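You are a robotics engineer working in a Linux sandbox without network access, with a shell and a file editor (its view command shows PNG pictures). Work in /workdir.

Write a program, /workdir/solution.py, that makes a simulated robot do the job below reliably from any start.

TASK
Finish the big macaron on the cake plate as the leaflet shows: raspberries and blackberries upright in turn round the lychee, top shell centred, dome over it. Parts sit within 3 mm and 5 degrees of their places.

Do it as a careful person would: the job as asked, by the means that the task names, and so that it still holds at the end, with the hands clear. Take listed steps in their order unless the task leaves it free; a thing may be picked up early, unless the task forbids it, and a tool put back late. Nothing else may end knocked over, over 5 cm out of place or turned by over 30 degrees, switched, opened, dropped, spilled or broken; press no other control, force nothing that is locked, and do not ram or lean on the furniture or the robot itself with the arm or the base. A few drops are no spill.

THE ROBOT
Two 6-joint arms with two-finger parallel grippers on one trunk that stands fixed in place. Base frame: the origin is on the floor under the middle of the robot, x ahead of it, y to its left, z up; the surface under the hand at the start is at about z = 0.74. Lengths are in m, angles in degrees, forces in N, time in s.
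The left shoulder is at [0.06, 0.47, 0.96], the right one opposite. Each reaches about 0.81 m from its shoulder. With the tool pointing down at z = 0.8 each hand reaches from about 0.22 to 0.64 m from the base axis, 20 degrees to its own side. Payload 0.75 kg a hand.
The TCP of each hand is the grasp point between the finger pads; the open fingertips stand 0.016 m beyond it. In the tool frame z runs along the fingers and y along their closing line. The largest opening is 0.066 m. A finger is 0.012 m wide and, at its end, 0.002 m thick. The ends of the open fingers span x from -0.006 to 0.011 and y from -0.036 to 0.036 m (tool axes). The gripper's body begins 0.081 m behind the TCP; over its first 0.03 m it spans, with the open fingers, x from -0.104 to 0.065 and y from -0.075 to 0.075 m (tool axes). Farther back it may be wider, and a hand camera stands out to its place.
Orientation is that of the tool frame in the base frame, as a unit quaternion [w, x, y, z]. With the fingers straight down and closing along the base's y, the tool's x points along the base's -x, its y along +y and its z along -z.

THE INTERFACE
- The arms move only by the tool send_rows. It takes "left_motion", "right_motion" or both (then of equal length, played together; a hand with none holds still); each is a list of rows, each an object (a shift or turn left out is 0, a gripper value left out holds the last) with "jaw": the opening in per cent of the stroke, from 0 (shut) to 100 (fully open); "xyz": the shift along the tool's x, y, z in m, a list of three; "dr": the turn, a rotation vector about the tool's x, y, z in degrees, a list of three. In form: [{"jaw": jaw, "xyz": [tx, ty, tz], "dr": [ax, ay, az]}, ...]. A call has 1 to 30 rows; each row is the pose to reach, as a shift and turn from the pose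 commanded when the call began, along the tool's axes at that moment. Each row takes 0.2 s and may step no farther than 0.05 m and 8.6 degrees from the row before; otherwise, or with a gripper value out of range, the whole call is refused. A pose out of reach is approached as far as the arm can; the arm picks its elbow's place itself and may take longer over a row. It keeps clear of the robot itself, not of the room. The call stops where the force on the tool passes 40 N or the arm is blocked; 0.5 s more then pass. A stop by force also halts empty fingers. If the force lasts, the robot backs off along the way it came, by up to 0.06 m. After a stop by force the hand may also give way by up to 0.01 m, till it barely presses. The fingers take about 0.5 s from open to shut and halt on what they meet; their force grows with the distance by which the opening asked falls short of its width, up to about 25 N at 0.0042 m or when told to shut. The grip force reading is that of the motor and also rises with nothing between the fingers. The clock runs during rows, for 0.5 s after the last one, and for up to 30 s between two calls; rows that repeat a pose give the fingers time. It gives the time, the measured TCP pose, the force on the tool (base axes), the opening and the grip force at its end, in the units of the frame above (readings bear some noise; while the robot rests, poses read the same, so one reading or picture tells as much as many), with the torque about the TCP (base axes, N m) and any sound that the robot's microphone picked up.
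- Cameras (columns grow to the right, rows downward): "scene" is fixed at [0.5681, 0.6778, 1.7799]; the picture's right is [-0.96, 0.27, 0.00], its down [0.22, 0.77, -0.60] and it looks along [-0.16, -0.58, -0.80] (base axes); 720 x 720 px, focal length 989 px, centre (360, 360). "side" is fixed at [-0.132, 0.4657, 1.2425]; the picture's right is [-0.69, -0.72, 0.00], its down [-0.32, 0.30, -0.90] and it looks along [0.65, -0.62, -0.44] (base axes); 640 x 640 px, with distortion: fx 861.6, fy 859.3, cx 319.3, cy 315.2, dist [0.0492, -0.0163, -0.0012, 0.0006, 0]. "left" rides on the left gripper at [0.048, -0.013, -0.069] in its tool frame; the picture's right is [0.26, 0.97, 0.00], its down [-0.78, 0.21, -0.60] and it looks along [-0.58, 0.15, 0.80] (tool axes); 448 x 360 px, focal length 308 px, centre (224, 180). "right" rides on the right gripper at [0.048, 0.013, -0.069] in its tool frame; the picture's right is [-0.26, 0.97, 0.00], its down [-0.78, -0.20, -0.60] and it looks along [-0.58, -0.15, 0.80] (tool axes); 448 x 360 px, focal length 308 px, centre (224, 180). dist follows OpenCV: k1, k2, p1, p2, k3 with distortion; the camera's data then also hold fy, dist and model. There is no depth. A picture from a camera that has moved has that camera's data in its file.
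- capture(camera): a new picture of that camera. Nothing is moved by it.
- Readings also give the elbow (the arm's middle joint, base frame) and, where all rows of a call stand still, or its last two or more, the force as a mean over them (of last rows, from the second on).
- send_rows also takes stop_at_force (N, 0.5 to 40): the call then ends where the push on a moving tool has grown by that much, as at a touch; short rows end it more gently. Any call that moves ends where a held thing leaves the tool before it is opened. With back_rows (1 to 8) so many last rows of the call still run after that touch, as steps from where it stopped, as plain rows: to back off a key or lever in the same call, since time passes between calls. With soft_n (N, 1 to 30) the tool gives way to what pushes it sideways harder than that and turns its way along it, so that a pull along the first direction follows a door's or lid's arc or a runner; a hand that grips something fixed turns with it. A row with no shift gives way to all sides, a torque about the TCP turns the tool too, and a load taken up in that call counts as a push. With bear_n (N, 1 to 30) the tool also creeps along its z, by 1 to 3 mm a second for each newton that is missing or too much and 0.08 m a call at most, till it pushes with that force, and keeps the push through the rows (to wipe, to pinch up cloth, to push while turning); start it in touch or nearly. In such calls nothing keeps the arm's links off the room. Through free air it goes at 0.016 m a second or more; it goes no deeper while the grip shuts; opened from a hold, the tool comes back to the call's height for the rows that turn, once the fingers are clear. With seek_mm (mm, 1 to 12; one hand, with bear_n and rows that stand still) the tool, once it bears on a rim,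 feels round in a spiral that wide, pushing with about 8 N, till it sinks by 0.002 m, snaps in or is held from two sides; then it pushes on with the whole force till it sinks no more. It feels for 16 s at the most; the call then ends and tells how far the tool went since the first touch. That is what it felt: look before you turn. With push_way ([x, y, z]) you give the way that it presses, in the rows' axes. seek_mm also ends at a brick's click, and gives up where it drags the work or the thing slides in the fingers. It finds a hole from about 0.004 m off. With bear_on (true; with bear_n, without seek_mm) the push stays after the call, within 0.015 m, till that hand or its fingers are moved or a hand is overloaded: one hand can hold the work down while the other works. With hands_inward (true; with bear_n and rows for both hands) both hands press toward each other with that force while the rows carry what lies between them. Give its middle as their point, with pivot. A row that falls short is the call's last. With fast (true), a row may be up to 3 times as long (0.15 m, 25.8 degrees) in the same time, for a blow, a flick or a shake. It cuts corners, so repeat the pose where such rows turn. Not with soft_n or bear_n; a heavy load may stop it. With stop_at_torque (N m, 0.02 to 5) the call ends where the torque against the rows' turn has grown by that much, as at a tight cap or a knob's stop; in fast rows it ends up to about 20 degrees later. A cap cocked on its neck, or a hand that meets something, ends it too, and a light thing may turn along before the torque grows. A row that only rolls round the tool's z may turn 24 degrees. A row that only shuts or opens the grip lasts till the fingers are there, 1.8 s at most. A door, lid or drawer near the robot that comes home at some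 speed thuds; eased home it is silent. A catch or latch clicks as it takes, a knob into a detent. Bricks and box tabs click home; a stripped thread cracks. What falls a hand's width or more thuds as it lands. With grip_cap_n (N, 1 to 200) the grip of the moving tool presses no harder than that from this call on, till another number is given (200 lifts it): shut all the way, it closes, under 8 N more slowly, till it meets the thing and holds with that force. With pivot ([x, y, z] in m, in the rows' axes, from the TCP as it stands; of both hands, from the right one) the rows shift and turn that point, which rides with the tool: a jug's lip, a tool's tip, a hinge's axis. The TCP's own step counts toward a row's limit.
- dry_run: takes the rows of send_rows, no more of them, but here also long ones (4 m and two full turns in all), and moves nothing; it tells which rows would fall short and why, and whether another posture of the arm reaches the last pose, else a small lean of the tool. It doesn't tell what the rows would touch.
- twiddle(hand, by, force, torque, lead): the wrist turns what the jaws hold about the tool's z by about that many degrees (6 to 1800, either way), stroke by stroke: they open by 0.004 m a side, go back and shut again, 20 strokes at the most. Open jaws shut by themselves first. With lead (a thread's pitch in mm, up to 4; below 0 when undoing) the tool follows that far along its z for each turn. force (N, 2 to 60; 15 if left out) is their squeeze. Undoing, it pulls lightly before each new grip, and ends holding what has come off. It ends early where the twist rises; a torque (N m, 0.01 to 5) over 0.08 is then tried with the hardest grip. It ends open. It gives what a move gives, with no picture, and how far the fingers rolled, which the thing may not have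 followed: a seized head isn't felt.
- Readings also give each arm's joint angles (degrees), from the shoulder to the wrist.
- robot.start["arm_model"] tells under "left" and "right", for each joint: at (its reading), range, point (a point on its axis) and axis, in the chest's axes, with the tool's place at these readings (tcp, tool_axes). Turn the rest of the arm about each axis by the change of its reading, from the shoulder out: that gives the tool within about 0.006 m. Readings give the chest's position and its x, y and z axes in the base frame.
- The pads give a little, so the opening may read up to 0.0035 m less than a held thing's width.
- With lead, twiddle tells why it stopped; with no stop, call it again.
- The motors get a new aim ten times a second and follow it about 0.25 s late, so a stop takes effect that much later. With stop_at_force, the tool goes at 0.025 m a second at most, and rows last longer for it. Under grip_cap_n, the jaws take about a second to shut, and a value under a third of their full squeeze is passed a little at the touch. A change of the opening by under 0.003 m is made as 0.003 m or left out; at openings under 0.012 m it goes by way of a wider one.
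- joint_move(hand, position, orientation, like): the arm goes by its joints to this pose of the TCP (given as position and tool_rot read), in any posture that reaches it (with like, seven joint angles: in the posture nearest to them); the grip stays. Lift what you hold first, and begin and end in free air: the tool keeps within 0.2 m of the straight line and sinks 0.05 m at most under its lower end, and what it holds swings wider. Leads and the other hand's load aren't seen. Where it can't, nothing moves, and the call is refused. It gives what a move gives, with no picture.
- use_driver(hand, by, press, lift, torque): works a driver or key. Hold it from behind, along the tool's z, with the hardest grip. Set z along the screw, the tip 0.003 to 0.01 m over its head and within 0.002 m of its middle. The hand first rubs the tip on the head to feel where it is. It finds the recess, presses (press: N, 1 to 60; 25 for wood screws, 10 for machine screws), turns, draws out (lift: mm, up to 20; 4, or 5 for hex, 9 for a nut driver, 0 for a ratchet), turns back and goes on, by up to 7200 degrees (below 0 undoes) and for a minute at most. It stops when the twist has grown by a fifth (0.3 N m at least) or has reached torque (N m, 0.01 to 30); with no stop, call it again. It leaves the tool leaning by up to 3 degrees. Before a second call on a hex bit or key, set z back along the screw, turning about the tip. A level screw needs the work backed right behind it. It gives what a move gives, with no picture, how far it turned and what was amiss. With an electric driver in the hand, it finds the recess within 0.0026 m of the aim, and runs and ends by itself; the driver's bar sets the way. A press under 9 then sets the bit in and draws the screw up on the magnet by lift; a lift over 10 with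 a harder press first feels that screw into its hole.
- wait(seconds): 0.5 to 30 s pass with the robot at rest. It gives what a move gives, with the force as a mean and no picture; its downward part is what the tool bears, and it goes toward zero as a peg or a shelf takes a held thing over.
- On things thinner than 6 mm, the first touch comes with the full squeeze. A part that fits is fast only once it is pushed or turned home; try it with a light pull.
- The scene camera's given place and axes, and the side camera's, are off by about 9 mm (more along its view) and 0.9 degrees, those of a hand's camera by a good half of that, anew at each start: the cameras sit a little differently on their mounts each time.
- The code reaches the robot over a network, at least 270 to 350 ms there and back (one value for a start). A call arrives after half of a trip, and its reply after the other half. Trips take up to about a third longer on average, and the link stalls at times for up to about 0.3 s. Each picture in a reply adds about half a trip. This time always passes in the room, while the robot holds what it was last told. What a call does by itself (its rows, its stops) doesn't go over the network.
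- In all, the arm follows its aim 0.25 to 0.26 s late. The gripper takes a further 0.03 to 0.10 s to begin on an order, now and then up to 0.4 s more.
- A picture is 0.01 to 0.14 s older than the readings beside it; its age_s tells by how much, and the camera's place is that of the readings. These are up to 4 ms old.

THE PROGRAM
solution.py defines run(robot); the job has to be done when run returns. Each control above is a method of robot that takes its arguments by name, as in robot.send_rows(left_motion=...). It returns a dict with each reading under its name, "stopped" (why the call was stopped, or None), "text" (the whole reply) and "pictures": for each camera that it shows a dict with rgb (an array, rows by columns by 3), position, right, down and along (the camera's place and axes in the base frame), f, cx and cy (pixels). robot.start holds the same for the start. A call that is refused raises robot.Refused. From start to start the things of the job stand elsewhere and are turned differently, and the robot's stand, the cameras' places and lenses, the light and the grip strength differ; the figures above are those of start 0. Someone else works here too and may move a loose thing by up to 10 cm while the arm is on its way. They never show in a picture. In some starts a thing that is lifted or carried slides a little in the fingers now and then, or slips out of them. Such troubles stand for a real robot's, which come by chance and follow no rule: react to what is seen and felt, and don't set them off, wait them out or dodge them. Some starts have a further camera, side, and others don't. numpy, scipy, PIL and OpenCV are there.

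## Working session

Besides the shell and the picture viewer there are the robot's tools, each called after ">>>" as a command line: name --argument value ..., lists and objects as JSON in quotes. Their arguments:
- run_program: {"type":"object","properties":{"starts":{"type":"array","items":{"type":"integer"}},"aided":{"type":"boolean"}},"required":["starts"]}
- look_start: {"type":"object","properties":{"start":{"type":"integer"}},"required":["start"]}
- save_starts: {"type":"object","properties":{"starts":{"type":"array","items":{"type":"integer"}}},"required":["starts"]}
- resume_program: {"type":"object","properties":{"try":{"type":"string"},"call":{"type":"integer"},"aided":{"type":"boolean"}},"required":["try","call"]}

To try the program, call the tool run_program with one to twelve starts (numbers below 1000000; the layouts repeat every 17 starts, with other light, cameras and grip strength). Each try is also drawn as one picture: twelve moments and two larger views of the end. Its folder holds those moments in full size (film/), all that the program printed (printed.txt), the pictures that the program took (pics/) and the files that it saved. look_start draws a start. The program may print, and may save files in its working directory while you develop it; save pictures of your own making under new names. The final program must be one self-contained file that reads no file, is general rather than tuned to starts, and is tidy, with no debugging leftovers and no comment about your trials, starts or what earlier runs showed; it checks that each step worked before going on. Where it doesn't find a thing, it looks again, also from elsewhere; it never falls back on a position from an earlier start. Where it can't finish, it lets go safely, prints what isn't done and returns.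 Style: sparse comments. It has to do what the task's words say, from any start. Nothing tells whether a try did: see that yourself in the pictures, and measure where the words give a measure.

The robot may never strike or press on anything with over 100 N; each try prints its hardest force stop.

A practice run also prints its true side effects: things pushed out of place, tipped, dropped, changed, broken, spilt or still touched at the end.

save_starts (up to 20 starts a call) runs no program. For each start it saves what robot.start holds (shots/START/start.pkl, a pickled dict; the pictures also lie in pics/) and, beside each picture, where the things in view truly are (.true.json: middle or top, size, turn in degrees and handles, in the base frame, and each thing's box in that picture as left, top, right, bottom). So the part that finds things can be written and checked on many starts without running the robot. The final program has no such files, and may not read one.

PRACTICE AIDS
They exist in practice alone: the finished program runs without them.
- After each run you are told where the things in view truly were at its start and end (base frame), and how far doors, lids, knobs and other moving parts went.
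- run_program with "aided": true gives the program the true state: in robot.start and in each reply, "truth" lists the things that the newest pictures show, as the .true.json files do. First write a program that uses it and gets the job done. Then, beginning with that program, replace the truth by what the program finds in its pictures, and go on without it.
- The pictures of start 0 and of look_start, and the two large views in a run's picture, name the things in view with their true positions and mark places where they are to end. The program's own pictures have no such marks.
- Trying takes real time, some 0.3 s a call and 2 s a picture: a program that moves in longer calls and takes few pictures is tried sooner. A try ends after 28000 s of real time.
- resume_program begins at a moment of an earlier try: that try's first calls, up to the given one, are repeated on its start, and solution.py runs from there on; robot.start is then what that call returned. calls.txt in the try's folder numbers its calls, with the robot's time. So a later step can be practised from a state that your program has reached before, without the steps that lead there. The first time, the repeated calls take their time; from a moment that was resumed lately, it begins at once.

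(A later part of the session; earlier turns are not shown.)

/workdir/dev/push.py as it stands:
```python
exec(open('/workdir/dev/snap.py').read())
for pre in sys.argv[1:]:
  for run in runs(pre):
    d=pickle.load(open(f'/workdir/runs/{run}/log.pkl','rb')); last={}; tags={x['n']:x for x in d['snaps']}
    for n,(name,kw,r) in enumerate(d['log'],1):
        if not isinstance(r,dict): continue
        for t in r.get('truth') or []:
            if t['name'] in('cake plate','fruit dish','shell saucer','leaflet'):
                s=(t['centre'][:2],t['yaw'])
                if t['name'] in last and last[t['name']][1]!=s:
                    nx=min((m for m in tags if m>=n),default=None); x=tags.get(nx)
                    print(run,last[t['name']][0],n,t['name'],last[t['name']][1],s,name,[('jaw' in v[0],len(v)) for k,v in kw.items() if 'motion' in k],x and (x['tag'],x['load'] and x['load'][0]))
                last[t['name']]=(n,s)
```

```bash
cd /workdir; cat src/c_vision.py src/c_x_berry.py
```

```text
def wood_colour(rgb):
    """Share and colour of the table top in a picture; it serves as the white balance."""
    pixels = cv2.blur(rgb.astype(np.float32), (5, 5))[::3, ::3].reshape(-1, 3) + 5
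    rg, gb = np.log(pixels[:, 0] / pixels[:, 1]), np.log(pixels[:, 1] / pixels[:, 2])
    wood = (rg > 0.05) & (rg < 0.36) & (gb > 0.18) & (gb < 0.6) & (rg + gb > 0.36) & (pixels[:, 0] > 70)
    return wood.mean(), np.median(pixels[wood] if wood.any() else pixels, axis=0)


class Match:
    """A fitted pose; seen is the share of the outline in view, support the share of that on edges."""

    def __init__(self, p, R, seen=0.0, support=0.0):
        self.p, self.R, self.seen, self.support = p, R, seen, support

    def merit(self):
        return self.seen * self.support ** 2

    def good(self, seen=0.25):
        return self.seen > seen and self.support > 0.55

    def thing(self, kind):
        return Thing(kind, self.p + (self.R[:, 2] - UP) * kind.middle, self.R)


class View:
    """One picture, with colours relative to the table top, and the pose of its camera."""

    def __init__(self, picture, wood):
        rgb = cv2.GaussianBlur((picture["rgb"].astype(np.float32) + 5) / np.float32(wood), (0, 0), 0.6)
        self.red, self.green, blue = cv2.split(rgb)
        self.rg, self.gb = np.log(self.red / self.green), np.log(self.green / blue)
        self.channels = {"green": self.green, "light": np.log(self.green), "dark": -np.log(self.green),
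                         "cool": -self.gb, "warm": self.rg + self.gb, "unpink": self.gb - self.rg, "unred": -self.rg,
                         "finger": np.minimum(self.red, 0.75)}
        self.f = picture["f"]
        self.centre = np.array([picture["cx"], picture["cy"]]) - 0.5
        self.p = np.array(picture["position"], float)
        self.R = tidy(np.array([picture["right"], picture["down"], picture["along"]]).T)
        self.hidden = np.zeros(self.red.shape, np.uint8)
        self.arm = None

    def pixels(self, local):
        return local[..., :2] / np.maximum(local[..., 2:], 1e-3) * self.f + self.centre

    def project(self, points):
        return self.pixels((points - self.p) @ self.R)

    def scale(self, point):
        return self.f / max((point - self.p) @ self.R[:, 2], 1e-3)

    def slide(self, point, z):
        """Where the line of sight through a point meets the height z."""
        return self.p + (point - self.p) * (z - self.p[2]) / (point[2] - self.p[2])

    def settle(self, kind, p, z):
        """Where a thing stands, its distance weighed between its size in the picture and the floor z."""
        ray = p + UP * kind.middle - self.p
        size, floor = (0.008 + 0.05 * MM / kind.blob) ** -2, (ray[2] / MM) ** 2
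        return p + ray * floor / (size + floor) * (z - p[2]) / ray[2]

    def middle(self):
        return self.slide(self.p + self.R[:, 2], TABLE)

    def sample(self, image, uv, outside=0.0):
        return map_coordinates(image, [uv[..., 1], uv[..., 0]], order=1, cval=outside, output=np.float32)

    def shows(self, points):
        return self.sample(self.hidden, self.project(points), 1) < 0.01

    def hide(self, points, margin=2):
        hull = cv2.convexHull(np.int32(np.clip(self.project(points), -3000, 3000).round()))
        cv2.fillConvexPoly(self.hidden, hull, 1)
        cv2.polylines(self.hidden, [hull], True, 1, 2 * margin)

    def hide_trunk(self):
        rows, columns = np.ogrid[:self.hidden.shape[0], :self.hidden.shape[1]]
        ahead, up = (((columns - self.centre[0]) * self.R[k, 0] + (rows - self.centre[1]) * self.R[k, 1]) / self.f
                     + self.R[k, 2] for k in (0, 2))
        self.hidden[(self.p[2] - TRUNK_TOP) * ahead < (self.p[0] - TRUNK_FRONT) * up] |= self.p[2] > TRUNK_TOP

    def without(self, things):
        """A copy in which these things are hidden too."""
        view = copy.copy(self)
        view.hidden = self.hidden.copy()
        for thing in things:
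            if self.scale(thing.p) < self.f / 0.03:
                view.hide(thing.points())
        return view

    def from_above(self, image, centre, half, z, step):
        """The picture laid on a level plane: rows run along y, columns along x."""
        line = np.arange(-half, half + step / 2, step)
        grid = np.stack(np.broadcast_arrays(centre[0] + line, centre[1] + line[:, None], z), -1)
        uv = self.project(grid).astype(np.float32)
        valid = cv2.remap(np.float32(self.hidden == 0), uv, None, cv2.INTER_LINEAR)
        return cv2.remap(np.float32(image), uv, None, cv2.INTER_LINEAR) * valid, valid, grid

    def contour(self, points, count):
        """Evenly spaced points on the silhouette, with their outward normals in the picture."""
        uv = self.project(points)
        hull = cv2.convexHull(np.float32(uv), returnPoints=False).ravel()
        hull = np.r_[hull, hull[0]]
        sides = np.diff(uv[hull], axis=0)
        lengths = np.maximum(norm(sides, axis=1), 1e-9)
        ends = np.cumsum(lengths)
        along = (np.arange(count) + 0.5) * ends[-1] / count
        k = np.searchsorted(ends, along)
        left = ((ends[k] - along) / lengths[k])[:, None]
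        return points[hull[k]] * left + points[hull[k + 1]] * (1 - left), sides[k, ::-1] * [1, -1] / lengths[k, None]

    def edges(self, channel, uv, normals, span, rise):
        """The steepest rise within span pixels along each normal, and whether there is one."""
        steps = np.arange(-span - 1, span + 1.01, 0.25)
        lines = uv[:, None] + steps[:, None] * normals[:, None]
        values = self.sample(self.channels[channel], lines, np.nan)
        values[self.sample(self.hidden, lines, 1) > 0.5] = np.nan
        slope = values[:, 8:] - values[:, :-8]
        best = np.nan_to_num(slope, nan=-9).argmax(1)
        k, rows = np.clip(best, 1, slope.shape[1] - 2), np.arange(len(uv))
        before, peak, after = slope[rows, k - 1], slope[rows, k], slope[rows, k + 1]
        found = (k == best) & (peak > rise) & np.isfinite(before + after)
        shift = np.where(found, 0.125 * (before - after) / np.minimum(before - 2 * peak + after, -1e-9), 0)
        return uv + (steps[4:-4][k] + shift)[:, None] * normals, found, np.isfinite(slope[:, slope.shape[1] // 2])

    def pulls(self, outline, p, R, span):
        """Per outline point: the pixels to its edge, how a shift and turn change that, found, in view."""
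        points, normals = self.contour(outline.points @ R.T + p, outline.count)
        uv, local = self.project(points), (points - self.p) @ self.R
        edges, found = uv, False
        for channel, rise in outline.rises.items():
            others, more, visible = self.edges(channel, uv, normals, np.ceil(span), rise)
            edges, found = np.where(more[:, None], others, edges), found | more
        pull = np.c_[normals, -(normals * local[:, :2]).sum(1) / local[:, 2]] * self.f / local[:, 2:] @ self.R.T
        return ((edges - uv) * normals).sum(1), np.c_[pull, np.cross(points - p, pull)], found, visible

    def scan(self, outline, p, reach):
        """The level shift within reach under which an upright outline lies best on its edges."""
        line = np.linspace(-reach, reach, 29)
        shifts = np.array([(x, y, 0) for x in line for y in line if np.hypot(x, y) <= reach])
        points, normals = self.contour(outline.points + p, outline.count)
        uv, ((channel, rise),) = self.project(points + shifts[:, None]), outline.rises.items()
        inner, outer = (self.sample(self.channels[channel], uv + way * normals) for way in (-1, 1))
        shown = self.sample(self.hidden, uv, 1) < 0.5
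        score = (np.tanh((outer - inner) / rise) * shown).mean(1)
        return Match(p + shifts[score.argmax()], np.eye(3), shown[score.argmax()].mean(), score.max())

    def coloured(self, kind, p):
        """How much of a thing standing at p has its colour."""
        shares = (0.7, 0.9) if kind is PLATE else (0.25, 0.55)
        spots = np.vstack([ring(12) * kind.blob * share for share in shares]) + p + UP * kind.middle
        spots = spots[self.shows(spots)]
        return float(self.sample(kind.colour(self), self.project(spots)).mean()) if len(spots) > 3 else 0.0

    def blobs(self, kind, centre, half, z, most=8):
        """Places where a patch of the thing's colour and size stands out, the clearest first."""
        step = kind.blob / 8
        colour, valid, grid = self.from_above(kind.colour(self), centre, half + 2 * kind.blob, z + kind.middle, step)
        inner, outer = (cv2.GaussianBlur(colour, (0, 0), s) / (cv2.GaussianBlur(valid, (0, 0), s) + 0.1)
                        for s in (4.5, 10))
        score = inner - outer
        peaks = (score == cv2.dilate(score, np.ones((11, 11)))) & (score > 0.07)
        peaks &= norm(grid[..., :2] - centre[:2], axis=-1) < half
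        return [at(point, z) for point in grid[peaks][np.argsort(-score[peaks])][:most]]

    def find(self, kind, centre, half, z, rise=0.003, most=8):
        """The things of one kind that stand within half of centre, at about the height z."""
        found = []
        for p in self.blobs(kind, centre, half, z, most):
            match = max((self.fit(kind.outlines[:1], p, turn(UP * rad(yaw)), 0.3 * kind.blob + MM, rise,
                                  lean=1.5 * (kind.blob > 0.04), spin=20 * (len(kind.yaws) > 1))
                         for yaw in kind.yaws), key=Match.merit)
            if (match.good(0.4) and self.coloured(kind, match.p) > 0.4
                    and abs(match.p[2] - z) < 4 * rise + MM and all(gap(match.p, m.p) > kind.blob for m in found)):
                found.append(match)
        return found

    def fit(self, outlines, p, R=np.eye(3), reach=0.004, rise=0.0, lean=0.0, spin=0.0, drift=0.02):
        """Fits outlines to the picture's edges, starting within reach of p.

        drift and rise (m), lean and spin (degrees) tell how far the place, height, tilt and yaw may be off.
        """
        loose = np.maximum([drift, drift, rise, rad(lean), rad(lean), rad(spin)], 1e-6)
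        moved = np.zeros(6)
        span = max(reach * self.scale(p), 2.5)
        for left in range(9, -1, -1):
            if self.scale(p) > self.f / 0.03:
                return Match(p, R)
            parts = [self.pulls(outline, p, R, span) for outline in outlines]
            miss, J, found, visible = (np.concatenate(column) for column in zip(*parts))
            if left == 0 or found.sum() < 6:
                break
            step, width = np.zeros(6), max(0.7, span / 4)
            for soft in (3, 1.5, 1, 1):
                weighted = J.T * (found / (1 + ((miss - J @ step) / (soft * width)) ** 2) / width ** 2)
                step = np.linalg.solve(weighted @ J + np.diag(loose ** -2), weighted @ miss - moved / loose ** 2)
            p, R, moved = p + step[:3], turn(step[3:]) @ R, moved + step
            if span <= 2.5 and norm(step[:3]) < 0.1 * MM and norm(step[3:]) < rad(0.2):
                break
            span = max(2.5, span * 0.55)
        close = (found & (np.abs(miss) < max(1.0, 0.7 * MM * self.scale(p))))[visible]
        return Match(p, R, visible.mean(), close.mean() if len(close) else 0.0)


# A berry's drupelets about its centre, ring by ring: count, phase, radius and height in mm.
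DRUPELETS = np.vstack([ring(count, phase * np.pi / count) * radius + UP * (height - 10)
                       for count, phase, radius, height in ((5, 1, 2.6, 18.8), (9, 0, 5.1, 16.2), (11, 1, 6.6, 13.3),
                                                            (12, 0, 7.1, 9.6), (12, 1, 6.9, 6.0), (10, 0, 5.6, 2.5))])
DRUPELET = 2.35
SPOTS = np.linspace(-16, 16, 97, dtype=np.float32)
CORE = np.s_[12:-12:2, 12:-12:2]


def detail(image, mask, blur):
    """The fine pattern of an image within a mask."""
    mask = np.atleast_3d(np.float32(mask))
    fine, coarse = (np.atleast_3d(cv2.GaussianBlur(np.atleast_3d(np.float32(image)) * mask, (0, 0), s))
                    / np.atleast_3d(cv2.GaussianBlur(mask, (0, 0), s) + 1e-4) for s in (blur, 3.5))
    return np.squeeze((fine - coarse) * mask)


def draw_berry(R, shift, distance):
    """Shadings of a berry seen along z on the grid of SPOTS, and the inside of its silhouette."""
    centres = DRUPELETS @ R.T
    centres = np.float32(centres[centres[:, 2] < 3.5] + shift)
    x, y = ((SPOTS[:, None] * (1 + centres[:, 2] / distance) - centres[:, k]) / DRUPELET for k in (0, 1))
    z = np.sqrt(np.maximum((1 - x * x) - (y * y)[:, None], 0))
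    nearest = ((z > 0) * (99 - centres[:, 2] + DRUPELET * z)).argmax(-1)
    rows, columns = np.indices(nearest.shape)
    z = z[rows, columns, nearest]
    x, y = x[columns, nearest] * (z > 0), y[rows, nearest] * (z > 0)
    inside = cv2.erode(cv2.dilate(np.uint8(z > 0), np.ones((3, 3))), np.ones((7, 7))) > 0
    peak = np.square(z * z)
    return np.dstack([peak * peak, np.square(1 - z) * (1 - z), z, x, y, x * peak, y * peak]), inside


@functools.cache
def berry_gallery(count=700):
    """A berry drawn from all sides: its turns, its patterns and their masks."""
    turns = [turn([np.arccos(1 - (2 * k + 1) / count), 0, 0]) @ turn(UP * 2.39996 * k) for k in range(count)]
    drawn = (draw_berry(R, np.zeros(3), 115) for R in turns)
    patterns, masks = zip(*[(detail(shadings[..., 0] + 2.5 * shadings[..., 1], inside, 1.1)[CORE].ravel(),
                             inside[CORE].ravel()) for shadings, inside in drawn])
    return np.array(turns), np.array(patterns), np.float32(masks)


class BerryPatch:
    """The picture round a berry, from which its pose is read by the pattern of its drupelets."""

    def __init__(self, view, centre):
        self.centre, self.distance = centre, norm(centre - view.p) / MM
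        along = (centre - view.p) / norm(centre - view.p)
        right = np.cross(view.R[:, 1], along)
        self.axes = tidy(np.array([right, np.cross(along, right), along]).T)
        uv = view.project(centre + (SPOTS[:, None] * self.axes[:, 0] + SPOTS[:, None, None] * self.axes[:, 1]) * MM)
        light = np.log(view.sample(view.green, uv, 1) + 0.03)
        self.shown = (view.sample(view.hidden, uv, 1) < 0.01) & (light < np.median(light[33:64, 33:64]) + 0.9)
        pattern = detail(light, self.shown, 0.6)
        self.pattern = pattern / (np.sqrt(cv2.GaussianBlur(pattern ** 2, (0, 0), 5)) + 0.02)

    def guesses(self, reach, allow):
        """Turns and shifts in the patch's axes at which the gallery fits, the best first."""
        turns, patterns, masks = berry_gallery()
        n = min(6, int(reach / MM * 1.5))
        steps = [(i, j) for i in range(-n, n + 1) for j in range(-n, n + 1) if i * i + j * j <= n * n + 1]
        guesses, chosen = [], []
        for roll in range(0, 360, 8):
            spin = turn(UP * rad(roll))
            allowed = np.flatnonzero(allow(self.axes @ spin @ turns))
            if not len(allowed):
                continue
            turned = cv2.warpAffine(self.pattern, cv2.getRotationMatrix2D((48, 48), roll, 1), self.pattern.shape)
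            cuts = np.array([np.roll(turned, (-2 * j, -2 * i), (0, 1))[CORE].ravel() for i, j in steps])
            scores = cuts @ patterns[allowed].T
            scores /= np.sqrt((cuts ** 2 @ masks[allowed].T + 1) * (patterns[allowed] ** 2).sum(1))
            for k in np.argsort(-scores.max(0))[:3]:
                shift = spin @ [*steps[scores[:, k].argmax()], 0] / 1.5
                guesses.append((scores[:, k].max(), spin @ turns[allowed[k]], shift))
        for _, turned, shift in sorted(guesses, key=lambda guess: -guess[0]):
            if len(chosen) < 14 and all(norm(turn_of(turned @ other.T)) > 0.2 for other, _ in chosen):
                chosen.append((turned, shift))
        return chosen

    def refine(self, turned, shift, axes, rounds):
        """Improves a guess by shifts and turns about the axes; support is how much of the pattern it explains."""
        nudges = np.vstack([np.c_[np.diag([0.25, 0.25, 3]), np.zeros((3, 3))], np.c_[0 * axes, 0.035 * axes]])
        for left in range(rounds, -1, -1):
            shadings, inside = draw_berry(turned, shift, self.distance)
            mask = inside & self.shown
            if mask.sum() < 500:
                return Match(self.centre, np.eye(3))
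            shadings, seen = detail(shadings, mask, 1.1)[mask], detail(self.pattern, mask, 0.3)[mask]
            weights = np.linalg.lstsq(shadings, seen, rcond=None)[0]
            miss = seen - shadings @ weights
            if left:
                more, less = (np.dstack([draw_berry(turn(x[3:]) @ turned, shift + x[:3], self.distance)[0] @ weights
                                         for x in way * nudges]) for way in (1, -1))
                J = detail(more - less, mask, 1.1)[mask] / 2
                step = np.linalg.solve(J.T @ J + np.diag(1 + 10 * nudges[:, 2]), J.T @ miss) @ nudges
                turned, shift = turn(step[3:]) @ turned, shift + step[:3]
        R = self.axes @ turned
        return Match(self.centre + (self.axes @ shift - R[:, 2] * 10) * MM, R, mask.sum() / inside.sum(),
                     1 - miss.var() / (seen.var() + 1e-9))

    def best(self, guesses, axes, count):
        guesses = sorted(guesses, key=lambda guess: -self.refine(*guess, axes, 0).support)[:count]
        return max([self.refine(*guess, axes, 2) for guess in guesses], default=Match(self.centre, np.eye(3)),
                   key=lambda match: match.support * match.seen ** 0.5)

    def pose(self, reach):
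        """The berry within reach of the patch's middle: upright, unless another pose fits clearly better."""
        up, guesses = self.axes[2], []
        for turned, shift in self.guesses(reach, lambda turns: turns[:, 2, 2] > np.cos(rad(8))):
            righting = turn(np.cross(turned[:, 2], up))
            guesses.append((righting @ turned, shift + 7 * (righting[:, 2] - UP)))
        upright = self.best(guesses, up[None], 2)
        if upright.support > 0.5:
            return upright
        leaning = self.best(self.guesses(reach, lambda turns: turns[:, 2, 2] < np.cos(rad(8))), np.eye(3), 3)
        lead = leaning.support - upright.support
        if lead < 0.06 or angle(leaning.R[:, 2], UP) < 8:
            return upright
        return leaning if lead > 0.14 else Match(self.centre, np.eye(3))
```

```bash
cd /workdir; cat src/e_table.py; cat dev/dbg.py; cat dev/edit.py
```

```text
# Seats on the plate: eight wells, then the lychee's well, the top shell's place and the dome's.
SEATS = np.vstack([WELLS + UP * WELL_FLOOR, np.outer([WELL_FLOOR, 0.051, 0.010], UP)])
CENTRE, TOP, COVER = 8, 9, 10
STOCK = {SHELL: 1, DOME: 1, RASPBERRY: 4, BLACKBERRY: 4, LYCHEE: 1}
FIELD, FIELD_HALF, FIELD_STEP = np.array([0.5, -0.05]), 0.5, 0.004
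LEAFLET_WIDTH, LEAFLET_TOP, LEAFLET_SLOPE = 0.42, 1.005, 0.506


def level(R):
    return turn(UP * rad(bearing(R[:, 0])))


def outside(a, b):
    """Signed distance to the corner where both a and b are negative."""
    return np.hypot(np.maximum(a, 0), np.maximum(b, 0)) + np.minimum(np.maximum(a, b), 0)


class Table:
    """The map of what stands on the table."""

    def __init__(self):
        self.plate = self.dish = self.leaflet = self.wood = None
        self.loose, self.seated = [], {}

    def parts(self):
        return self.loose + list(self.seated.values())

    def things(self):
        return self.parts() + ([self.plate] if self.plate else [])

    def lacking(self):
        """The kinds of which not all parts are on the map."""
        return [kind for kind, count in STOCK.items() if sum(part.kind is kind for part in self.parts()) < count]

    def seat(self, k):
        return self.plate.p + self.plate.R @ SEATS[k]

    def on_plate(self, p, radius=PLATE.radius):
        return self.plate is not None and gap(p, self.plate.p) < radius

    def on_cream(self, p):
        return self.on_plate(p, 0.047)

    def riders(self):
        return [part for part in self.parts() if self.on_plate(part.p)]

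    def move_plate(self, p, R):
        for part in self.riders():
            part.p = p + R @ self.plate.R.T @ (part.p - self.plate.p)
        self.plate.p, self.plate.R = p, R

    def beyond_dish(self, points):
        """How far the points lie outside the dish, seen from above."""
        if self.dish is None:
            return np.ones(len(points))
        return outside(*(np.abs((points - self.dish.p) @ self.dish.R)[:, :2].T - 0.071)) - 0.014

    def floor(self, kind, p):
        """The height at which a thing at p stands."""
        if kind.grip is None:
            return TABLE
        if not self.on_plate(p):
            return DISH_FLOOR if self.beyond_dish(p[None])[0] < 0 else TABLE
        if kind not in FRUIT:
            return self.seat(TOP if kind is SHELL else COVER)[2]
        return self.plate.p[2] + (WELL_FLOOR + 0.002 if self.on_cream(p) else 0.017 if self.on_plate(p, 0.062) else 0.010)

    def lowest(self, p):
        """How far above p the fingertips have to stay."""
        return 0.003 + (self.plate.p[2] + CREAM_TOP - p[2] if self.on_cream(p) else 0)

    def headroom(self, kind, p):
        """How much higher than usual a part at p is taken, so that the fingertips stay above the cream."""
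        return max(0.0, self.lowest(p) - kind.grip.low)

    def before_leaflet(self, points):
        """Distance from the points to the leaflet, negative behind its face."""
        if self.leaflet is None:
            return np.ones(len(points))
        ahead, aside, height = ((points - self.leaflet.p) @ self.leaflet.R).T
        return np.max([(LEAFLET_SLOPE * height - ahead) / np.hypot(1, LEAFLET_SLOPE),
                       np.abs(aside) - LEAFLET_WIDTH / 2, points[:, 2] - LEAFLET_TOP], axis=0)

    def room(self, points, gripped=None):
        """The least distance from the points to anything, beyond the margin which that thing needs."""
        x, y, z = points.T
        beyond = self.beyond_dish(points)
        room = min(z.min() - TABLE - 0.003, self.before_leaflet(points).min() - 0.008,
                   np.maximum(x - TRUNK_FRONT, z - TRUNK_TOP).min() - 0.012, np.maximum(y + 0.51, z - 0.83).min(),
                   outside(beyond, z - DISH_FLOOR).min() - 0.003,
                   outside(np.abs(beyond + 0.002) - 0.002, z - TABLE - 0.011).min() - 0.002)
        for thing in self.things():
            kind = thing.kind
            low = points[z < thing.p[2] + kind.height + 0.03] - thing.p
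            r, height = norm(low[:, :2], axis=1), low[:, 2]
            if not len(r) or r.min() > kind.radius + 0.04:
                continue
            margin = 0.0 if thing is gripped or self.on_plate(thing.p) else 0.003 + 0.1 * kind.radius
            for radius, top, rounding in kind.solids[int(thing is gripped):]:
                room = min(room, outside(r - radius + rounding, height - top + rounding).min() - rounding - margin)
        return room

    def bare(self, p, radius):
        """Whether the table top was seen to be empty all round p."""
        column, row = np.int32((p[:2] - FIELD + FIELD_HALF) / FIELD_STEP)
        n = int(radius / FIELD_STEP)
        return n <= min(row, column) and self.wood[row - n:row + n + 1, column - n:column + n + 1].mean() > 0.85

    def read_ground(self, views):
        """Maps the bare table top and the leaflet's foot, a straight border with paper behind it."""
        wood, seen, borders = 0, 0, []
        for view in views:
            colours = (ramp(view.rg + view.gb, -0.22, -0.12) * ramp(np.abs(view.rg), 0.16, 0.1) * ramp(view.green, 0.3, 0.5),
                       PLATE.colour(view) * ramp(view.green, 0.7, 0.95))
            (near, valid, grid), (paper, _, _) = (view.from_above(colour, FIELD, FIELD_HALF, TABLE, FIELD_STEP)
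                                                  for colour in colours)
            wood, seen = wood + near, seen + valid
            borders.append(np.roll(near, 2, 1) * np.roll(paper, -2, 1))
        self.wood, border = wood / np.maximum(seen, 0.5), np.max(borders, axis=0)
        for thing in filter(None, (self.dish, self.plate)):
            border[norm(grid[..., :2] - thing.p[:2], axis=-1) < 1.25 * thing.kind.blob] = 0
        evidence = np.float32(border * ramp(grid[..., 0], 0.95, 0.8) - np.roll(self.wood, -8, 1))
        best, middle = 0.08, (len(border) - 1) / 2
        for yaw in range(-30, 31):
            turned = cv2.warpAffine(evidence, cv2.getRotationMatrix2D((middle, middle), yaw, 1), evidence.shape)
            score = cv2.blur(turned, (3, int(LEAFLET_WIDTH / FIELD_STEP)), borderType=cv2.BORDER_CONSTANT) * LEAFLET_WIDTH
            if score.max() > best:
                best, R = score.max(), turn(UP * rad(yaw))
                row, column = np.unravel_index(score.argmax(), score.shape)
                self.leaflet = Thing(None, at(FIELD, TABLE) + R @ [column - middle, row - middle, 0] * FIELD_STEP, R)
        dbg('leaflet', best, self.leaflet and (self.leaflet.p, bearing(self.leaflet.R[:, 0])))

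    def stood(self, view, kind, p):
        """A thing that was sighted at p, moved along the line of sight till it stands on the floor there."""
        z = self.floor(kind, p)
        return Thing(kind, at(view.slide(p + UP * kind.middle, z + kind.middle), z))

    def candidates(self, views, kind):
        """Sightings of one kind over all views, the most trustworthy first."""
        z = TABLE + 0.002 * (kind.grip is not None)
        found = [(match.merit() * view.scale(match.p) ** 0.3, view, match) for view in views
                 for match in view.find(kind, view.middle(), 0.45, z, 0.005, 14 if kind in FRUIT else 4)]
        things = [Thing(kind, match.p if kind is SHELL else self.stood(view, kind, match.p).p, level(match.R))
                  for _, view, match in sorted(found, key=lambda entry: -entry[0])]
        return [thing for thing in things if self.before_leaflet(thing.p[None])[0] > -0.01
                and TRUNK_FRONT < thing.p[0] < 0.79 and -0.56 < thing.p[1] < 0.4]

    def read(self, views):
        """Draws the map anew from pictures; what lies on the plate rides along with it."""
        self.loose = [part for part in self.loose if self.on_plate(part.p)]
        for again in (False, True):
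            plate = next(iter(self.candidates(views, PLATE)), None)
            if plate and self.plate:
                self.move_plate(plate.p, self.plate.R)
            self.plate = self.plate or plate
            dishes = [dish for dish in self.candidates(views, DISH) if not self.on_plate(dish.p, 0.12)]
            self.dish = next(iter(dishes), self.dish)
            if not again:
                self.read_ground(views)
        for kind in self.lacking():
            for thing in self.candidates(views, kind):
                if kind in self.lacking() and all(gap(thing.p, other.p) > other.kind.radius + 0.007 for other in self.things()):
                    self.loose.append(thing)

    def fit_plate(self, view, search=False, rise=0.0015, lean=0.1, drift=0.02):
        """The plate's pose from its rim, the cream's edge and the empty wells."""
        view = view.without(self.parts())
        body = [PLATE.outlines[0], CREAM_EDGE]
        wells = [edge for k, edge in enumerate(WELL_EDGES) if k not in self.seated]
        match = view.fit(body, self.plate.p, self.plate.R, 0.02 if search else 0.005, rise, lean, drift=drift)
        yaws = np.arange(-20, 21, 5) if search and len(wells) > 1 else [0]
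        return max((view.fit(body + wells, match.p, turn(UP * rad(yaw)) @ match.R, 0.002, rise, lean,
                             3 if search else 0.5, drift) for yaw in yaws), key=Match.merit)

    def track_plate(self, view, held=None, search=False, drift=0.02):
        """Puts the plate's place right: True if that worked, False if it is gone, None if the view can't tell.

        Through the dome's glass the top shell tells the place.
        """
        view = view.without([held] if held else [])
        domes = [part for part in self.riders() + [held] if part and part.kind is DOME]
        if domes and TOP in self.seated:
            shell = Outline((self.seated[TOP].points() - self.plate.p) @ self.plate.R, 72, unpink=0.03)
            match = view.without(domes).fit([shell], self.plate.p, self.plate.R, 0.02 if search else 0.005, 0.0005,
                                            drift=drift)
        else:
            match = self.fit_plate(view, search, min(drift, 0.0015), drift=drift)
        dbg(' plate', (match.p - self.plate.p) * 1e3, bearing((match.R @ self.plate.R.T)[:, 0]), match.seen, match.support)
        if match.good(0.08) and abs(match.p[2] - TABLE) < 0.008:
            self.move_plate(match.p, level(match.R))
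            return True
        return None if match.seen < 0.15 or match.support > 0.35 else False

    def sight(self, view, thing, half=0.0):
        """The part as the view shows it, within half of its place, or None."""
        kind, z = thing.kind, thing.p[2]
        view = view.without(other for other in self.parts()
                            if other is not thing and norm(other.centre() - view.p) < norm(thing.centre() - view.p))
        starts = [thing] + [Thing(kind, p, thing.R) for p in (view.blobs(kind, thing.p, half, z, 3) if half else [])]
        if kind is LYCHEE and self.on_cream(thing.p):
            if angle((view.p - thing.p) / norm(view.p - thing.p), UP) > 28:
                return thing
            match = view.scan(LYCHEE_ON_CREAM, thing.p, 0.0035)
            dbg(' scan', (match.p - thing.p) * 1e3, match.seen, match.support)
            return match.thing(kind) if match.support > 0.42 else None
        match = Match(thing.p, thing.R)
        if kind not in BERRIES or not self.on_cream(thing.p):
            lean = 2 * (thing is self.seated.get(TOP))
            match = max((view.fit(kind.outlines, start.base(), thing.R, 0.004, 0.004, lean)
                         for start in starts), key=Match.merit)
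        seen = match.thing(kind) if match.good() else None
        if seen and kind is not SHELL:
            seen.p = view.settle(kind, seen.p, z)
        dbg(' outline', kind.name, seen and (seen.p - thing.p) * 1e3, (match.p[2] - z) * 1e3, match.seen, match.support, seen and view.coloured(kind, seen.p))
        for start in ([seen] if seen else starts[:2]) if kind in BERRIES else []:
            pattern = BerryPatch(view, start.centre()).pose(0.0015 if seen else 0.004)
            dbg(' pattern', kind.name, (pattern.thing(kind).p - thing.p) * 1e3, pattern.thing(kind).lean(), pattern.seen, pattern.support, view.coloured(kind, pattern.thing(kind).p))
            if pattern.support > 0.3:
                place = at(view.slide(pattern.thing(kind).centre(), z + kind.middle), z)
                seen = Thing(kind, seen.p if seen else place, pattern.R)
                break
        near = seen and norm(seen.p - thing.p) < half + 0.006
        return seen if near and view.coloured(kind, seen.p) > 0.3 else None

    def find_strays(self, view):
        """Adds the parts that lie on the plate or right beside it but are not on the map."""
        for kind in self.lacking():
            z = self.floor(kind, self.plate.p)
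            for p in view.without(self.riders()).blobs(kind, self.plate.p, PLATE.radius + 0.012, z, 5):
                seen = kind in self.lacking() and self.sight(view, self.stood(view, kind, p))
                if seen and all(norm(seen.centre() - other.centre()) > 0.015 for other in self.parts()):
                    self.loose.append(seen)



# ---- development wrapper
import pickle, traceback
np.set_printoptions(precision=4, suppress=True, linewidth=200)
class Tap:
    def __init__(s, robot):
        s.r = robot; s.start = robot.start; s.Refused = robot.Refused; s.log = []; s.truth = robot.start.get('truth'); s.t = 0
    def __getattr__(s, name):
        f = getattr(s.r, name)
        def call(**kw):
            try: r = f(**kw)
            except s.Refused as e:
                s.log.append((name, kw, ('refused', str(e)))); raise
            r2 = dict(r)
            if r.get('pictures'):
                r2['pictures'] = {k: dict(p, rgb=cv2.imencode('.png', p['rgb'])[1]) for k, p in r['pictures'].items()}
            s.log.append((name, kw, r2))
            if r.get('truth'): s.truth = r['truth']
            s.t = r.get('time_s', s.t)
            return r
        return call
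MOVES = []; DBG = []; REPLAY = False
def dbg(*a):
    line = f'[{len(TAP.log)} {TAP.t:.0f}s] ' + ' '.join(f'{x:.4g}' if isinstance(x, float) else str(x) for x in a); DBG.append(line)
    if REPLAY: print(line)
def truth_report():
    T = TAP.truth or []; P = [t for t in T if t['name'] == 'cake plate']
    if not P: return ''
    c = np.array(P[0]['centre']); out = []
    for t in T:
        d = np.array(t['centre']) - c
        if t is not P[0] and np.hypot(*d[:2]) < .06:
            k = min(range(9), key=lambda k: gap(turn(UP * rad(P[0]['yaw'])) @ SEATS[k], d))
            out.append('%s %.1f t%s z%.0f' % (t['name'][:4], 1e3 * gap(turn(UP * rad(P[0]['yaw'])) @ SEATS[k], d), t['tilt'], t['foot_top_z'][0] * 1e3))
    return '; '.join(out)
_follow = Arm.follow
def follow(self, goals, *a, **k):
    q0 = self.q; d0 = self.drag.copy(); _follow(self, goals, *a, **k)
    MOVES.append(dict(side=self.side, q0=q0, goals=goals, q=self.q, drag=d0, drag1=self.drag.copy(), miss=self.pose(goals[-1])[0] - self.pose()[0], n=len(self.robot.log)))
Arm.follow = follow
SNAPS = []; RELS = []
def RELEASE(arm, point, target):
    if TAP.truth: arm.look()
    RELS.append(dict(n=len(TAP.log), kind=arm.load.kind.name, est=arm.where(point), target=target.copy(), tool=arm.pose(), side=arm.side, plate=snap_thing(JOB.table.plate), seat=JOB.leg.goal.seat, motors=arm.motors))
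    return ''
def snap_thing(t): return t and (t.kind and t.kind.name, (t.centre if isinstance(t, Load) else t.p).copy(), t.R.copy())
_look = Arm.look
def look(self):
    import sys
    v = _look(self); T = JOB.table; f = sys._getframe(1)
    SNAPS.append(dict(n=len(TAP.log), side=self.side, tag=f.f_code.co_name, p=v.p.copy(), R=v.R.copy(), wood=self.wood[1], motors=self.motors.copy(), width=self.width,
                      je=self.joint_error.copy(), mount=self.mount.copy(), lift=self.lift, tool=self.pose(), load=snap_thing(self.load),
                      plate=snap_thing(T.plate), dish=snap_thing(T.dish), loose=[snap_thing(t) for t in T.loose], seated={k: snap_thing(t) for k, t in T.seated.items()}))
    return v
Arm.look = look
_init = Job.__init__
def init(self, robot):
    global JOB
    JOB = self; _init(self, robot)
Job.__init__ = init
_run = run
def run(robot):
    global TAP
    TAP = tap = Tap(robot)
    try: _run(tap)
    except Exception: print(traceback.format_exc()[-700:])
    if not REPLAY: open('dbg.txt', 'w').write('\n'.join(DBG))
    print('|'.join(l for l in DBG if 'TROUBLE' in l)[:600])
    print('calls', len(tap.log), 'pics', sum(l[0] == 'capture' for l in tap.log), 'time', tap.t)
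    if not REPLAY: pickle.dump(dict(start=robot.start, log=tap.log, moves=MOVES, snaps=SNAPS, rels=RELS), open('log.pkl', 'wb'))
def edit(f,*pairs):
    f='/workdir/src/'+f; s=open(f).read()
    for a,b in pairs:
        assert s.count(a)==1,(f,a,s.count(a)); s=s.replace(a,b)
    open(f,'w').write(s)
```

```bash
cd /workdir; grep -v '^  plate\|^cal\|^  outline\|^  pattern' runs/016_start40/dbg.txt | cut -c1-260 | head -70; python3 dev/push.py 016; python3 dev/rel.py 016
```

```text
[23 47s] leaflet 0.36837393 (array([ 0.7397, -0.0327,  0.74  ]), 7.0)
[23 47s] map [('top ', [349, -265, 747]), ('dome', [593, -360, 740]), ('rasp', [475, 216, 744]), ('rasp', [471, 164, 744]), ('rasp', [528, 211, 744]), ('rasp', [470, 107, 744]), ('blac', [519, 108, 744]), ('blac', [581, 206, 744]), ('blac', [576, 154, 744]), (
[25 55s]   plate [ 0.5611 -0.083   0.745 ] 1 0.9368 [-0.7524 -3.8934 -3.5577]
[25 55s] cal right 8 8 [0.     0.1743 0.1961 1.3798 0.3004 0.4372] 0.02661
[27 60s]   plate [ 0.5505 -0.0854  0.7358] 0.9626 0.9254 [-0.502  -2.2299 -4.621 ]
[27 60s] cal right 19 11 [ 0.     -0.235   0.3161  3.1598  1.4678  2.1871] 0.3464
[29 64s]   plate [ 0.5403 -0.0805  0.74  ] 0.9741 0.9499 [ 0.4075 -0.269  -6.4018]
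[29 64s] cal right 27 11 [ 0.     -0.3566  0.465   3.1661  1.7362  1.6687] 0.3355
[31 69s] cal right 27 11 [-0.     -0.3566  0.465   3.1661  1.7362  1.6687] 0.3355
[33 73s] cal right 27 11 [-0.     -0.3566  0.465   3.1661  1.7362  1.6687] 0.3355
[35 77s] cal right 33 14 [-0.     -0.2266  0.2061  3.0222  2.0192  2.1245] 0.3163
[38 88s] cal left 8 8 [-0.      0.1256  0.1013 -0.1264  0.0661 -0.055 ] -0.04798
[40 92s] cal left 16 8 [ 0.     -0.1623  0.4923  0.1101  0.6696  0.2166] 0.1185
[42 98s]   plate [ 0.491  -0.0801  0.7365] 0.7443 0.5598 [-1.3055 -0.1775 -1.5335]
[42 98s] cal left 23 8 [-0.     -0.417   0.7381  0.5427  0.7719  0.355 ] 0.1786
[44 103s] cal left 30 8 [-0.     -0.0968  0.2241  0.7602  1.3696  0.199 ] 0.112
[46 106s] cal left 36 8 [ 0.     -0.0201  0.2103  0.7538  1.2761  0.1885] 0.5654
[48 110s]   plate [ 0.4895 -0.08    0.7424] 0.6868 0.9456 [ 0.0135 -0.0264 -1.4327]
[48 110s] cal left 36 8 [ 0.     -0.0201  0.2103  0.7538  1.2761  0.1885] 0.5654
[48 110s] align [  0.       0.      -7.403   14.9661 -10.8135  14.7991] [np.float64(-0.3634291727145954), np.float64(-1.317114047848659)]
[48 110s] leaflet 0.41931057 (array([ 0.7006, -0.063 ,  0.74  ]), 2.0)
[48 110s] map [('top ', [325, -270, 743]), ('dome', [580, -367, 740]), ('rasp', [463, 220, 744]), ('rasp', [460, 169, 744]), ('rasp', [514, 216, 744]), ('rasp', [456, 117, 744]), ('blac', [507, 115, 744]), ('blac', [558, 111, 744]), ('blac', [565, 213, 744]), 
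[63 156s] leaflet 0.41665578 (array([ 0.6962, -0.0626,  0.74  ]), 1.0)
[63 156s] map [('top ', [325, -270, 743]), ('dome', [580, -368, 740]), ('rasp', [462, 220, 744]), ('rasp', [459, 169, 744]), ('rasp', [513, 216, 744]), ('rasp', [456, 118, 744]), ('blac', [506, 115, 744]), ('blac', [564, 213, 744]), ('blac', [560, 162, 744]), 
[66 167s] leaflet 0.41766268 (array([ 0.6962, -0.0626,  0.74  ]), 1.0)
[66 167s] map [('top ', [325, -270, 743]), ('dome', [580, -368, 740]), ('rasp', [463, 220, 744]), ('rasp', [459, 169, 744]), ('rasp', [514, 216, 744]), ('rasp', [456, 118, 744]), ('blac', [507, 115, 744]), ('blac', [561, 162, 744]), ('blac', [557, 111, 744]), 
[70 186s]  plate [ 0.5058 -1.2163 -0.4909] -1.25 0.9397 0.9572
[70 186s] TRUTH 
[70 186s] plan 4.017 left raspberry [0.456  0.1184 0.744 ] 0 pick [  0.921 -23.572  22.      0.018] put [  1.421 -52.067  22.      0.007] seat 3 [ 0.4684 -0.0545  0.7695]
[74 202s]  outline raspberry [-0.433  -0.058   0.4411] 1.013 1 0.9792 0.9998
[74 202s]  pattern raspberry [-0.833   0.0327  0.7803] 0.01201 1 0.65239584 0.9999
[76 207s]  outline raspberry [-0.4633  0.4262  0.1909] 0.3088 1 0.9583 0.9775
[76 207s]  pattern raspberry [-0.5428  0.4417  0.2514] 0.0001384 1 0.5685574 0.9773
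[79 212s]  outline raspberry [ 0.4576 -1.1282 -0.3964] -0.6522 0.7083 0.8824 0.9411
[79 212s]  pattern raspberry [ 0.7153 -1.1587 -0.4952] 0.0002348 0.9715 0.54892886 0.9455
[79 212s]  closed 0.0176 [-0.5068  0.4264  0.561 ] 0.0002348
[82 218s]  in hand [ 0.0948 -0.1456 -0.2135] 0.7083 0.9118 0.0176
[82 218s]  plate [2.2951 1.354  0.547 ] 0.2223 0.4368 0.875
[84 221s]  in hand [0.0785 0.0197 0.0156] 0.7083 0.8529 0.0176
[84 221s]  plate [ 0.3403 -0.5729  1.822 ] 0.00106 0.4368 0.8684
[88 228s]  down [-0.4276 -0.4099  2.674 ] 2.501 
[91 233s]  plate [-0.4013  0.3527 -1.6853] 0.009474 0.5701 0.8556
[91 233s]  outline raspberry None 0 0 0 None
[91 233s]  pattern raspberry [-0.5472  0.8551  0.7639] 0.005518 1 0.62857634 1
[91 233s]   sits 3 raspberry 0.4342 0.005518
[91 233s] plan 6.175 left raspberry [0.5136 0.2164 0.744 ] 0 pick [ 1.409  6.816 30.     0.018] put [  1.652 -48.965  30.      0.007] seat 1 [ 0.5158 -0.0543  0.7702]
[93 241s]  outline raspberry [-1.3319 -0.4282  0.2386] 0.4928 1 1 0.997
[93 241s]  pattern raspberry [-1.6279 -0.5201  0.3971] 0.01461 1 0.6796721 0.9969
[95 244s]  outline raspberry [-0.251   0.0306  0.1975] 0.2855 1 0.9792 0.9461
[95 244s]  pattern raspberry [0.1309 0.1816 0.0699] 0.002902 1 0.5829824 0.954
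[97 247s]  outline raspberry [ 0.8225  0.0951 -0.2756] -0.4019 0.7083 0.9412 0.8933
[97 247s]  pattern raspberry [ 1.3908  0.1639 -0.3276] 0.003336 0.986 0.5513715 0.8469
[97 247s]  closed 0.0174 [-0.7171  0.1719  1.0514] 0.003336
[100 255s]  in hand [ 0.0299 -0.0241 -0.2041] 0.6875 0.9394 0.0174
[100 255s]  plate [ 0.4662  0.2319 -0.262 ] -0.06201 0.5427 0.8258
[102 259s]  in hand [ 0.0367 -0.0482  0.0592] 0.6875 0.9394 0.0174
[102 259s]  plate [-0.6505 -0.4273 -0.0053] -0.0008166 0.4573 0.7733
[104 261s]  down [0.0263 0.4697 2.5832] 2.048 
[107 266s]  plate [ 0.0942  0.2298 -0.0232] 0.1098 0.5487 0.8166
[107 266s]  outline raspberry None 0 0 0 None
[107 266s]  pattern raspberry [-0.7085  0.2198  0.441 ] 0.009854 1 0.6045744 0.9993
[107 266s]   sits 1 raspberry 0.4324 0.009854
[107 266s] plan 6.712 left raspberry [0.4595 0.1692 0.744 ] 0 pick [ 1.561 -0.945 34.     0.018] put [  1.15  -54.207  34.      0.007] seat 5 [ 0.4697 -0.0988  0.7699]
[109 275s]  outline raspberry [-2.2666 -0.4959  0.4725] 0.8867 1 0.9583 0.9889
[109 275s]  pattern raspberry [-1.5002 -0.257  -0.0557] 0.006911 1 0.6681453 0.9934
[111 279s]  outline raspberry [-0.3531  0.0755 -0.1587] -0.2161 1 0.9375 0.9511
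[111 279s]  pattern raspberry [-0.2446  0.1737  0.016 ] 0.006174 1 0.60028726 0.9759
[114 284s]  outline raspberry [ 2.2622 -1.2082 -0.414 ] -0.5549 0.6875 0.9394 0.9458
[114 284s]  pattern raspberry [ 2.2713 -1.2392 -0.2336] 0.005982 0.9718 0.5878571 0.9579
[114 284s]  closed 0.0176 [-1.7551  0.0747 -0.3638] 0.005982
016_start40 29 30 cake plate ([0.554, -0.093], 128.0) ([0.496, -0.077], 134.0) send_rows [(True, 13)] ('look_from', None)
rasp 31 est mean [-0.13  0.04  2.82] sd [0.37 0.37 1.45] | err mean [-0.01  0.07  0.05] sd [0.51 0.44 0.64] | after [-0.05 -0.03] [0.26 0.3 ]
black 28 est mean [-0.13 -0.04  2.88] sd [0.4  0.47 0.97] | err mean [-0.37  0.11  0.23] sd [0.73 0.52 0.82] | after [0.1 0. ] [0.92 0.63]
lychee 7 est mean [-0.31  0.18  2.67] sd [0.35 0.38 1.5 ] | err mean [-0.82  0.37 -0.24] sd [1.43 0.45 0.83] | after [ 0.37 -0.06] [0.94 0.34]
shell 7 est mean [-0.29 -0.01  3.22] sd [0.46 0.34 0.7 ] | err mean [-0.65  0.35 -0.51] sd [0.66 0.64 2.5 ] | after [0.31 0.13] [0.63 0.46]
dome 7 est mean [ 0.13 -0.34  1.83] sd [0.42 0.2  0.64] | err mean [ 0.09 -0.08 -0.54] sd [0.63 0.61 0.66] | after [0.21 0.04] [0.47 0.77]
berry tilt<15 25 est mean [-0.21 -0.1   2.49] sd [0.33 0.49 1.1 ] | err mean [-0.4   0.02  0.43] sd [0.62 0.41 0.79] | after [0.24 0.03] [0.74 0.52]
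berry tilt>15 34 est mean [-0.08  0.08  3.11] sd [0.42 0.34 1.28] | err mean [-0.02  0.14 -0.08] sd [0.62 0.52 0.61] | after [-0.14 -0.05] [0.55 0.45]
[23. 87.  0. 38. 68.  0.  0.] est [ 0.82 -0.13  5.2 ] err [-0.48  0.99 -0.2 ] after [0. 0.]
[ 23. 222.   1.  38.  71.   1.   0.] est [-0.4  -0.33  4.82] err [-0.44  0.7   0.18] after [0. 0.]
[ 23. 391.   2.  38.  69.   0.   0.] est [ 0.06 -0.28  2.72] err [-3.13  1.02  0.28] after [ 2.08 -0.83]
[ 23. 414.   3.  12.  43.   4.   0.] est [ 0.42 -0.64  3.79] err [-0.42  0.64  4.21] after [0.61 0.79]
[ 25. 120.   0.  30.  93.   0.   0.] est [0.09 0.23 4.34] err [0.31 0.02 0.66] after [0. 0.]
[ 25. 285.   1.   6.  87.   1.   0.] est [-0.76 -0.03  4.71] err [-1.41  0.44  1.29] after [ 3.41 -1.18]
[ 25. 307.   2.  22.  97.   0.   0.] est [-0.75 -0.14  0.43] err [-1.4   0.78 -0.43] after [0. 0.]
[ 31. 236.   2.   6.  62.   0.   0.] est [-0.7   0.22  1.71] err [ 1.55  0.31 -1.71] after [0. 0.]
[ 31. 258.   3.  12.  42.   4.   0.] est [-0.34  0.12  3.04] err [-1.87 -0.47 -3.04] after [0.82 0.58]
[ 32. 105.   0.  22.  74.   0.   0.] est [-0.07  0.6   0.16] err [-0.3  -0.22 -0.16] after [0. 0.]
[ 32. 358.   4.  12.  59.   0.   0.] est [-0.19 -0.13  1.28] err [ 0.46 -1.26 -1.28] after [0. 0.]
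[33. 84.  0. 17. 78.  0.  0.] est [ 0.74 -0.08  6.58] err [-0.22  0.63 -0.58] after [0. 0.]
[ 33. 261.   1.  38.  42.   0.   0.] est [0.78 0.44 4.5 ] err [ 2.28 -0.12 -1.5 ] after [-2.79 -0.46]
[ 33. 305.   2.  17.  66.   0.   0.] est [-0.33  0.59  5.28] err [-1.65  0.45  0.72] after [0. 0.]
[ 33. 323.   3.  12.  56.   4.   0.] est [-0.51 -0.1   3.24] err [ 0.44  1.51 -4.24] after [-0.67 -0.74]
[ 37. 171.   0.  22. 116.   1.   0.] est [-0.29  0.6   5.72] err [-0.41  0.59  0.28] after [0. 0.]
[ 37. 191.   1.  12. 111.   0.   0.] est [-0.33  0.54  4.12] err [-1.29  1.07  0.88] after [0. 0.]
[ 42. 122.   0.  30.  98.   1.   0.] est [0.01 0.11 4.23] err [-0.17 -0.56  0.77] after [0. 0.]
[ 42. 184.   1.  12.  91.   0.   0.] est [-0.54 -0.44  1.45] err [-1.65  0.1   1.55] after [ 0.96 -0.29]
[ 42. 307.   3.   0.  70.   0.   0.] est [-0.4   0.36  4.53] err [-0.39  0.24  0.47] after [0. 0.]
[ 42. 326.   4.   0.  67.   1.   0.] est [-0.24 -0.57  0.77] err [ 0.24  0.57 -0.77] after [ 0.8  -0.61]
```

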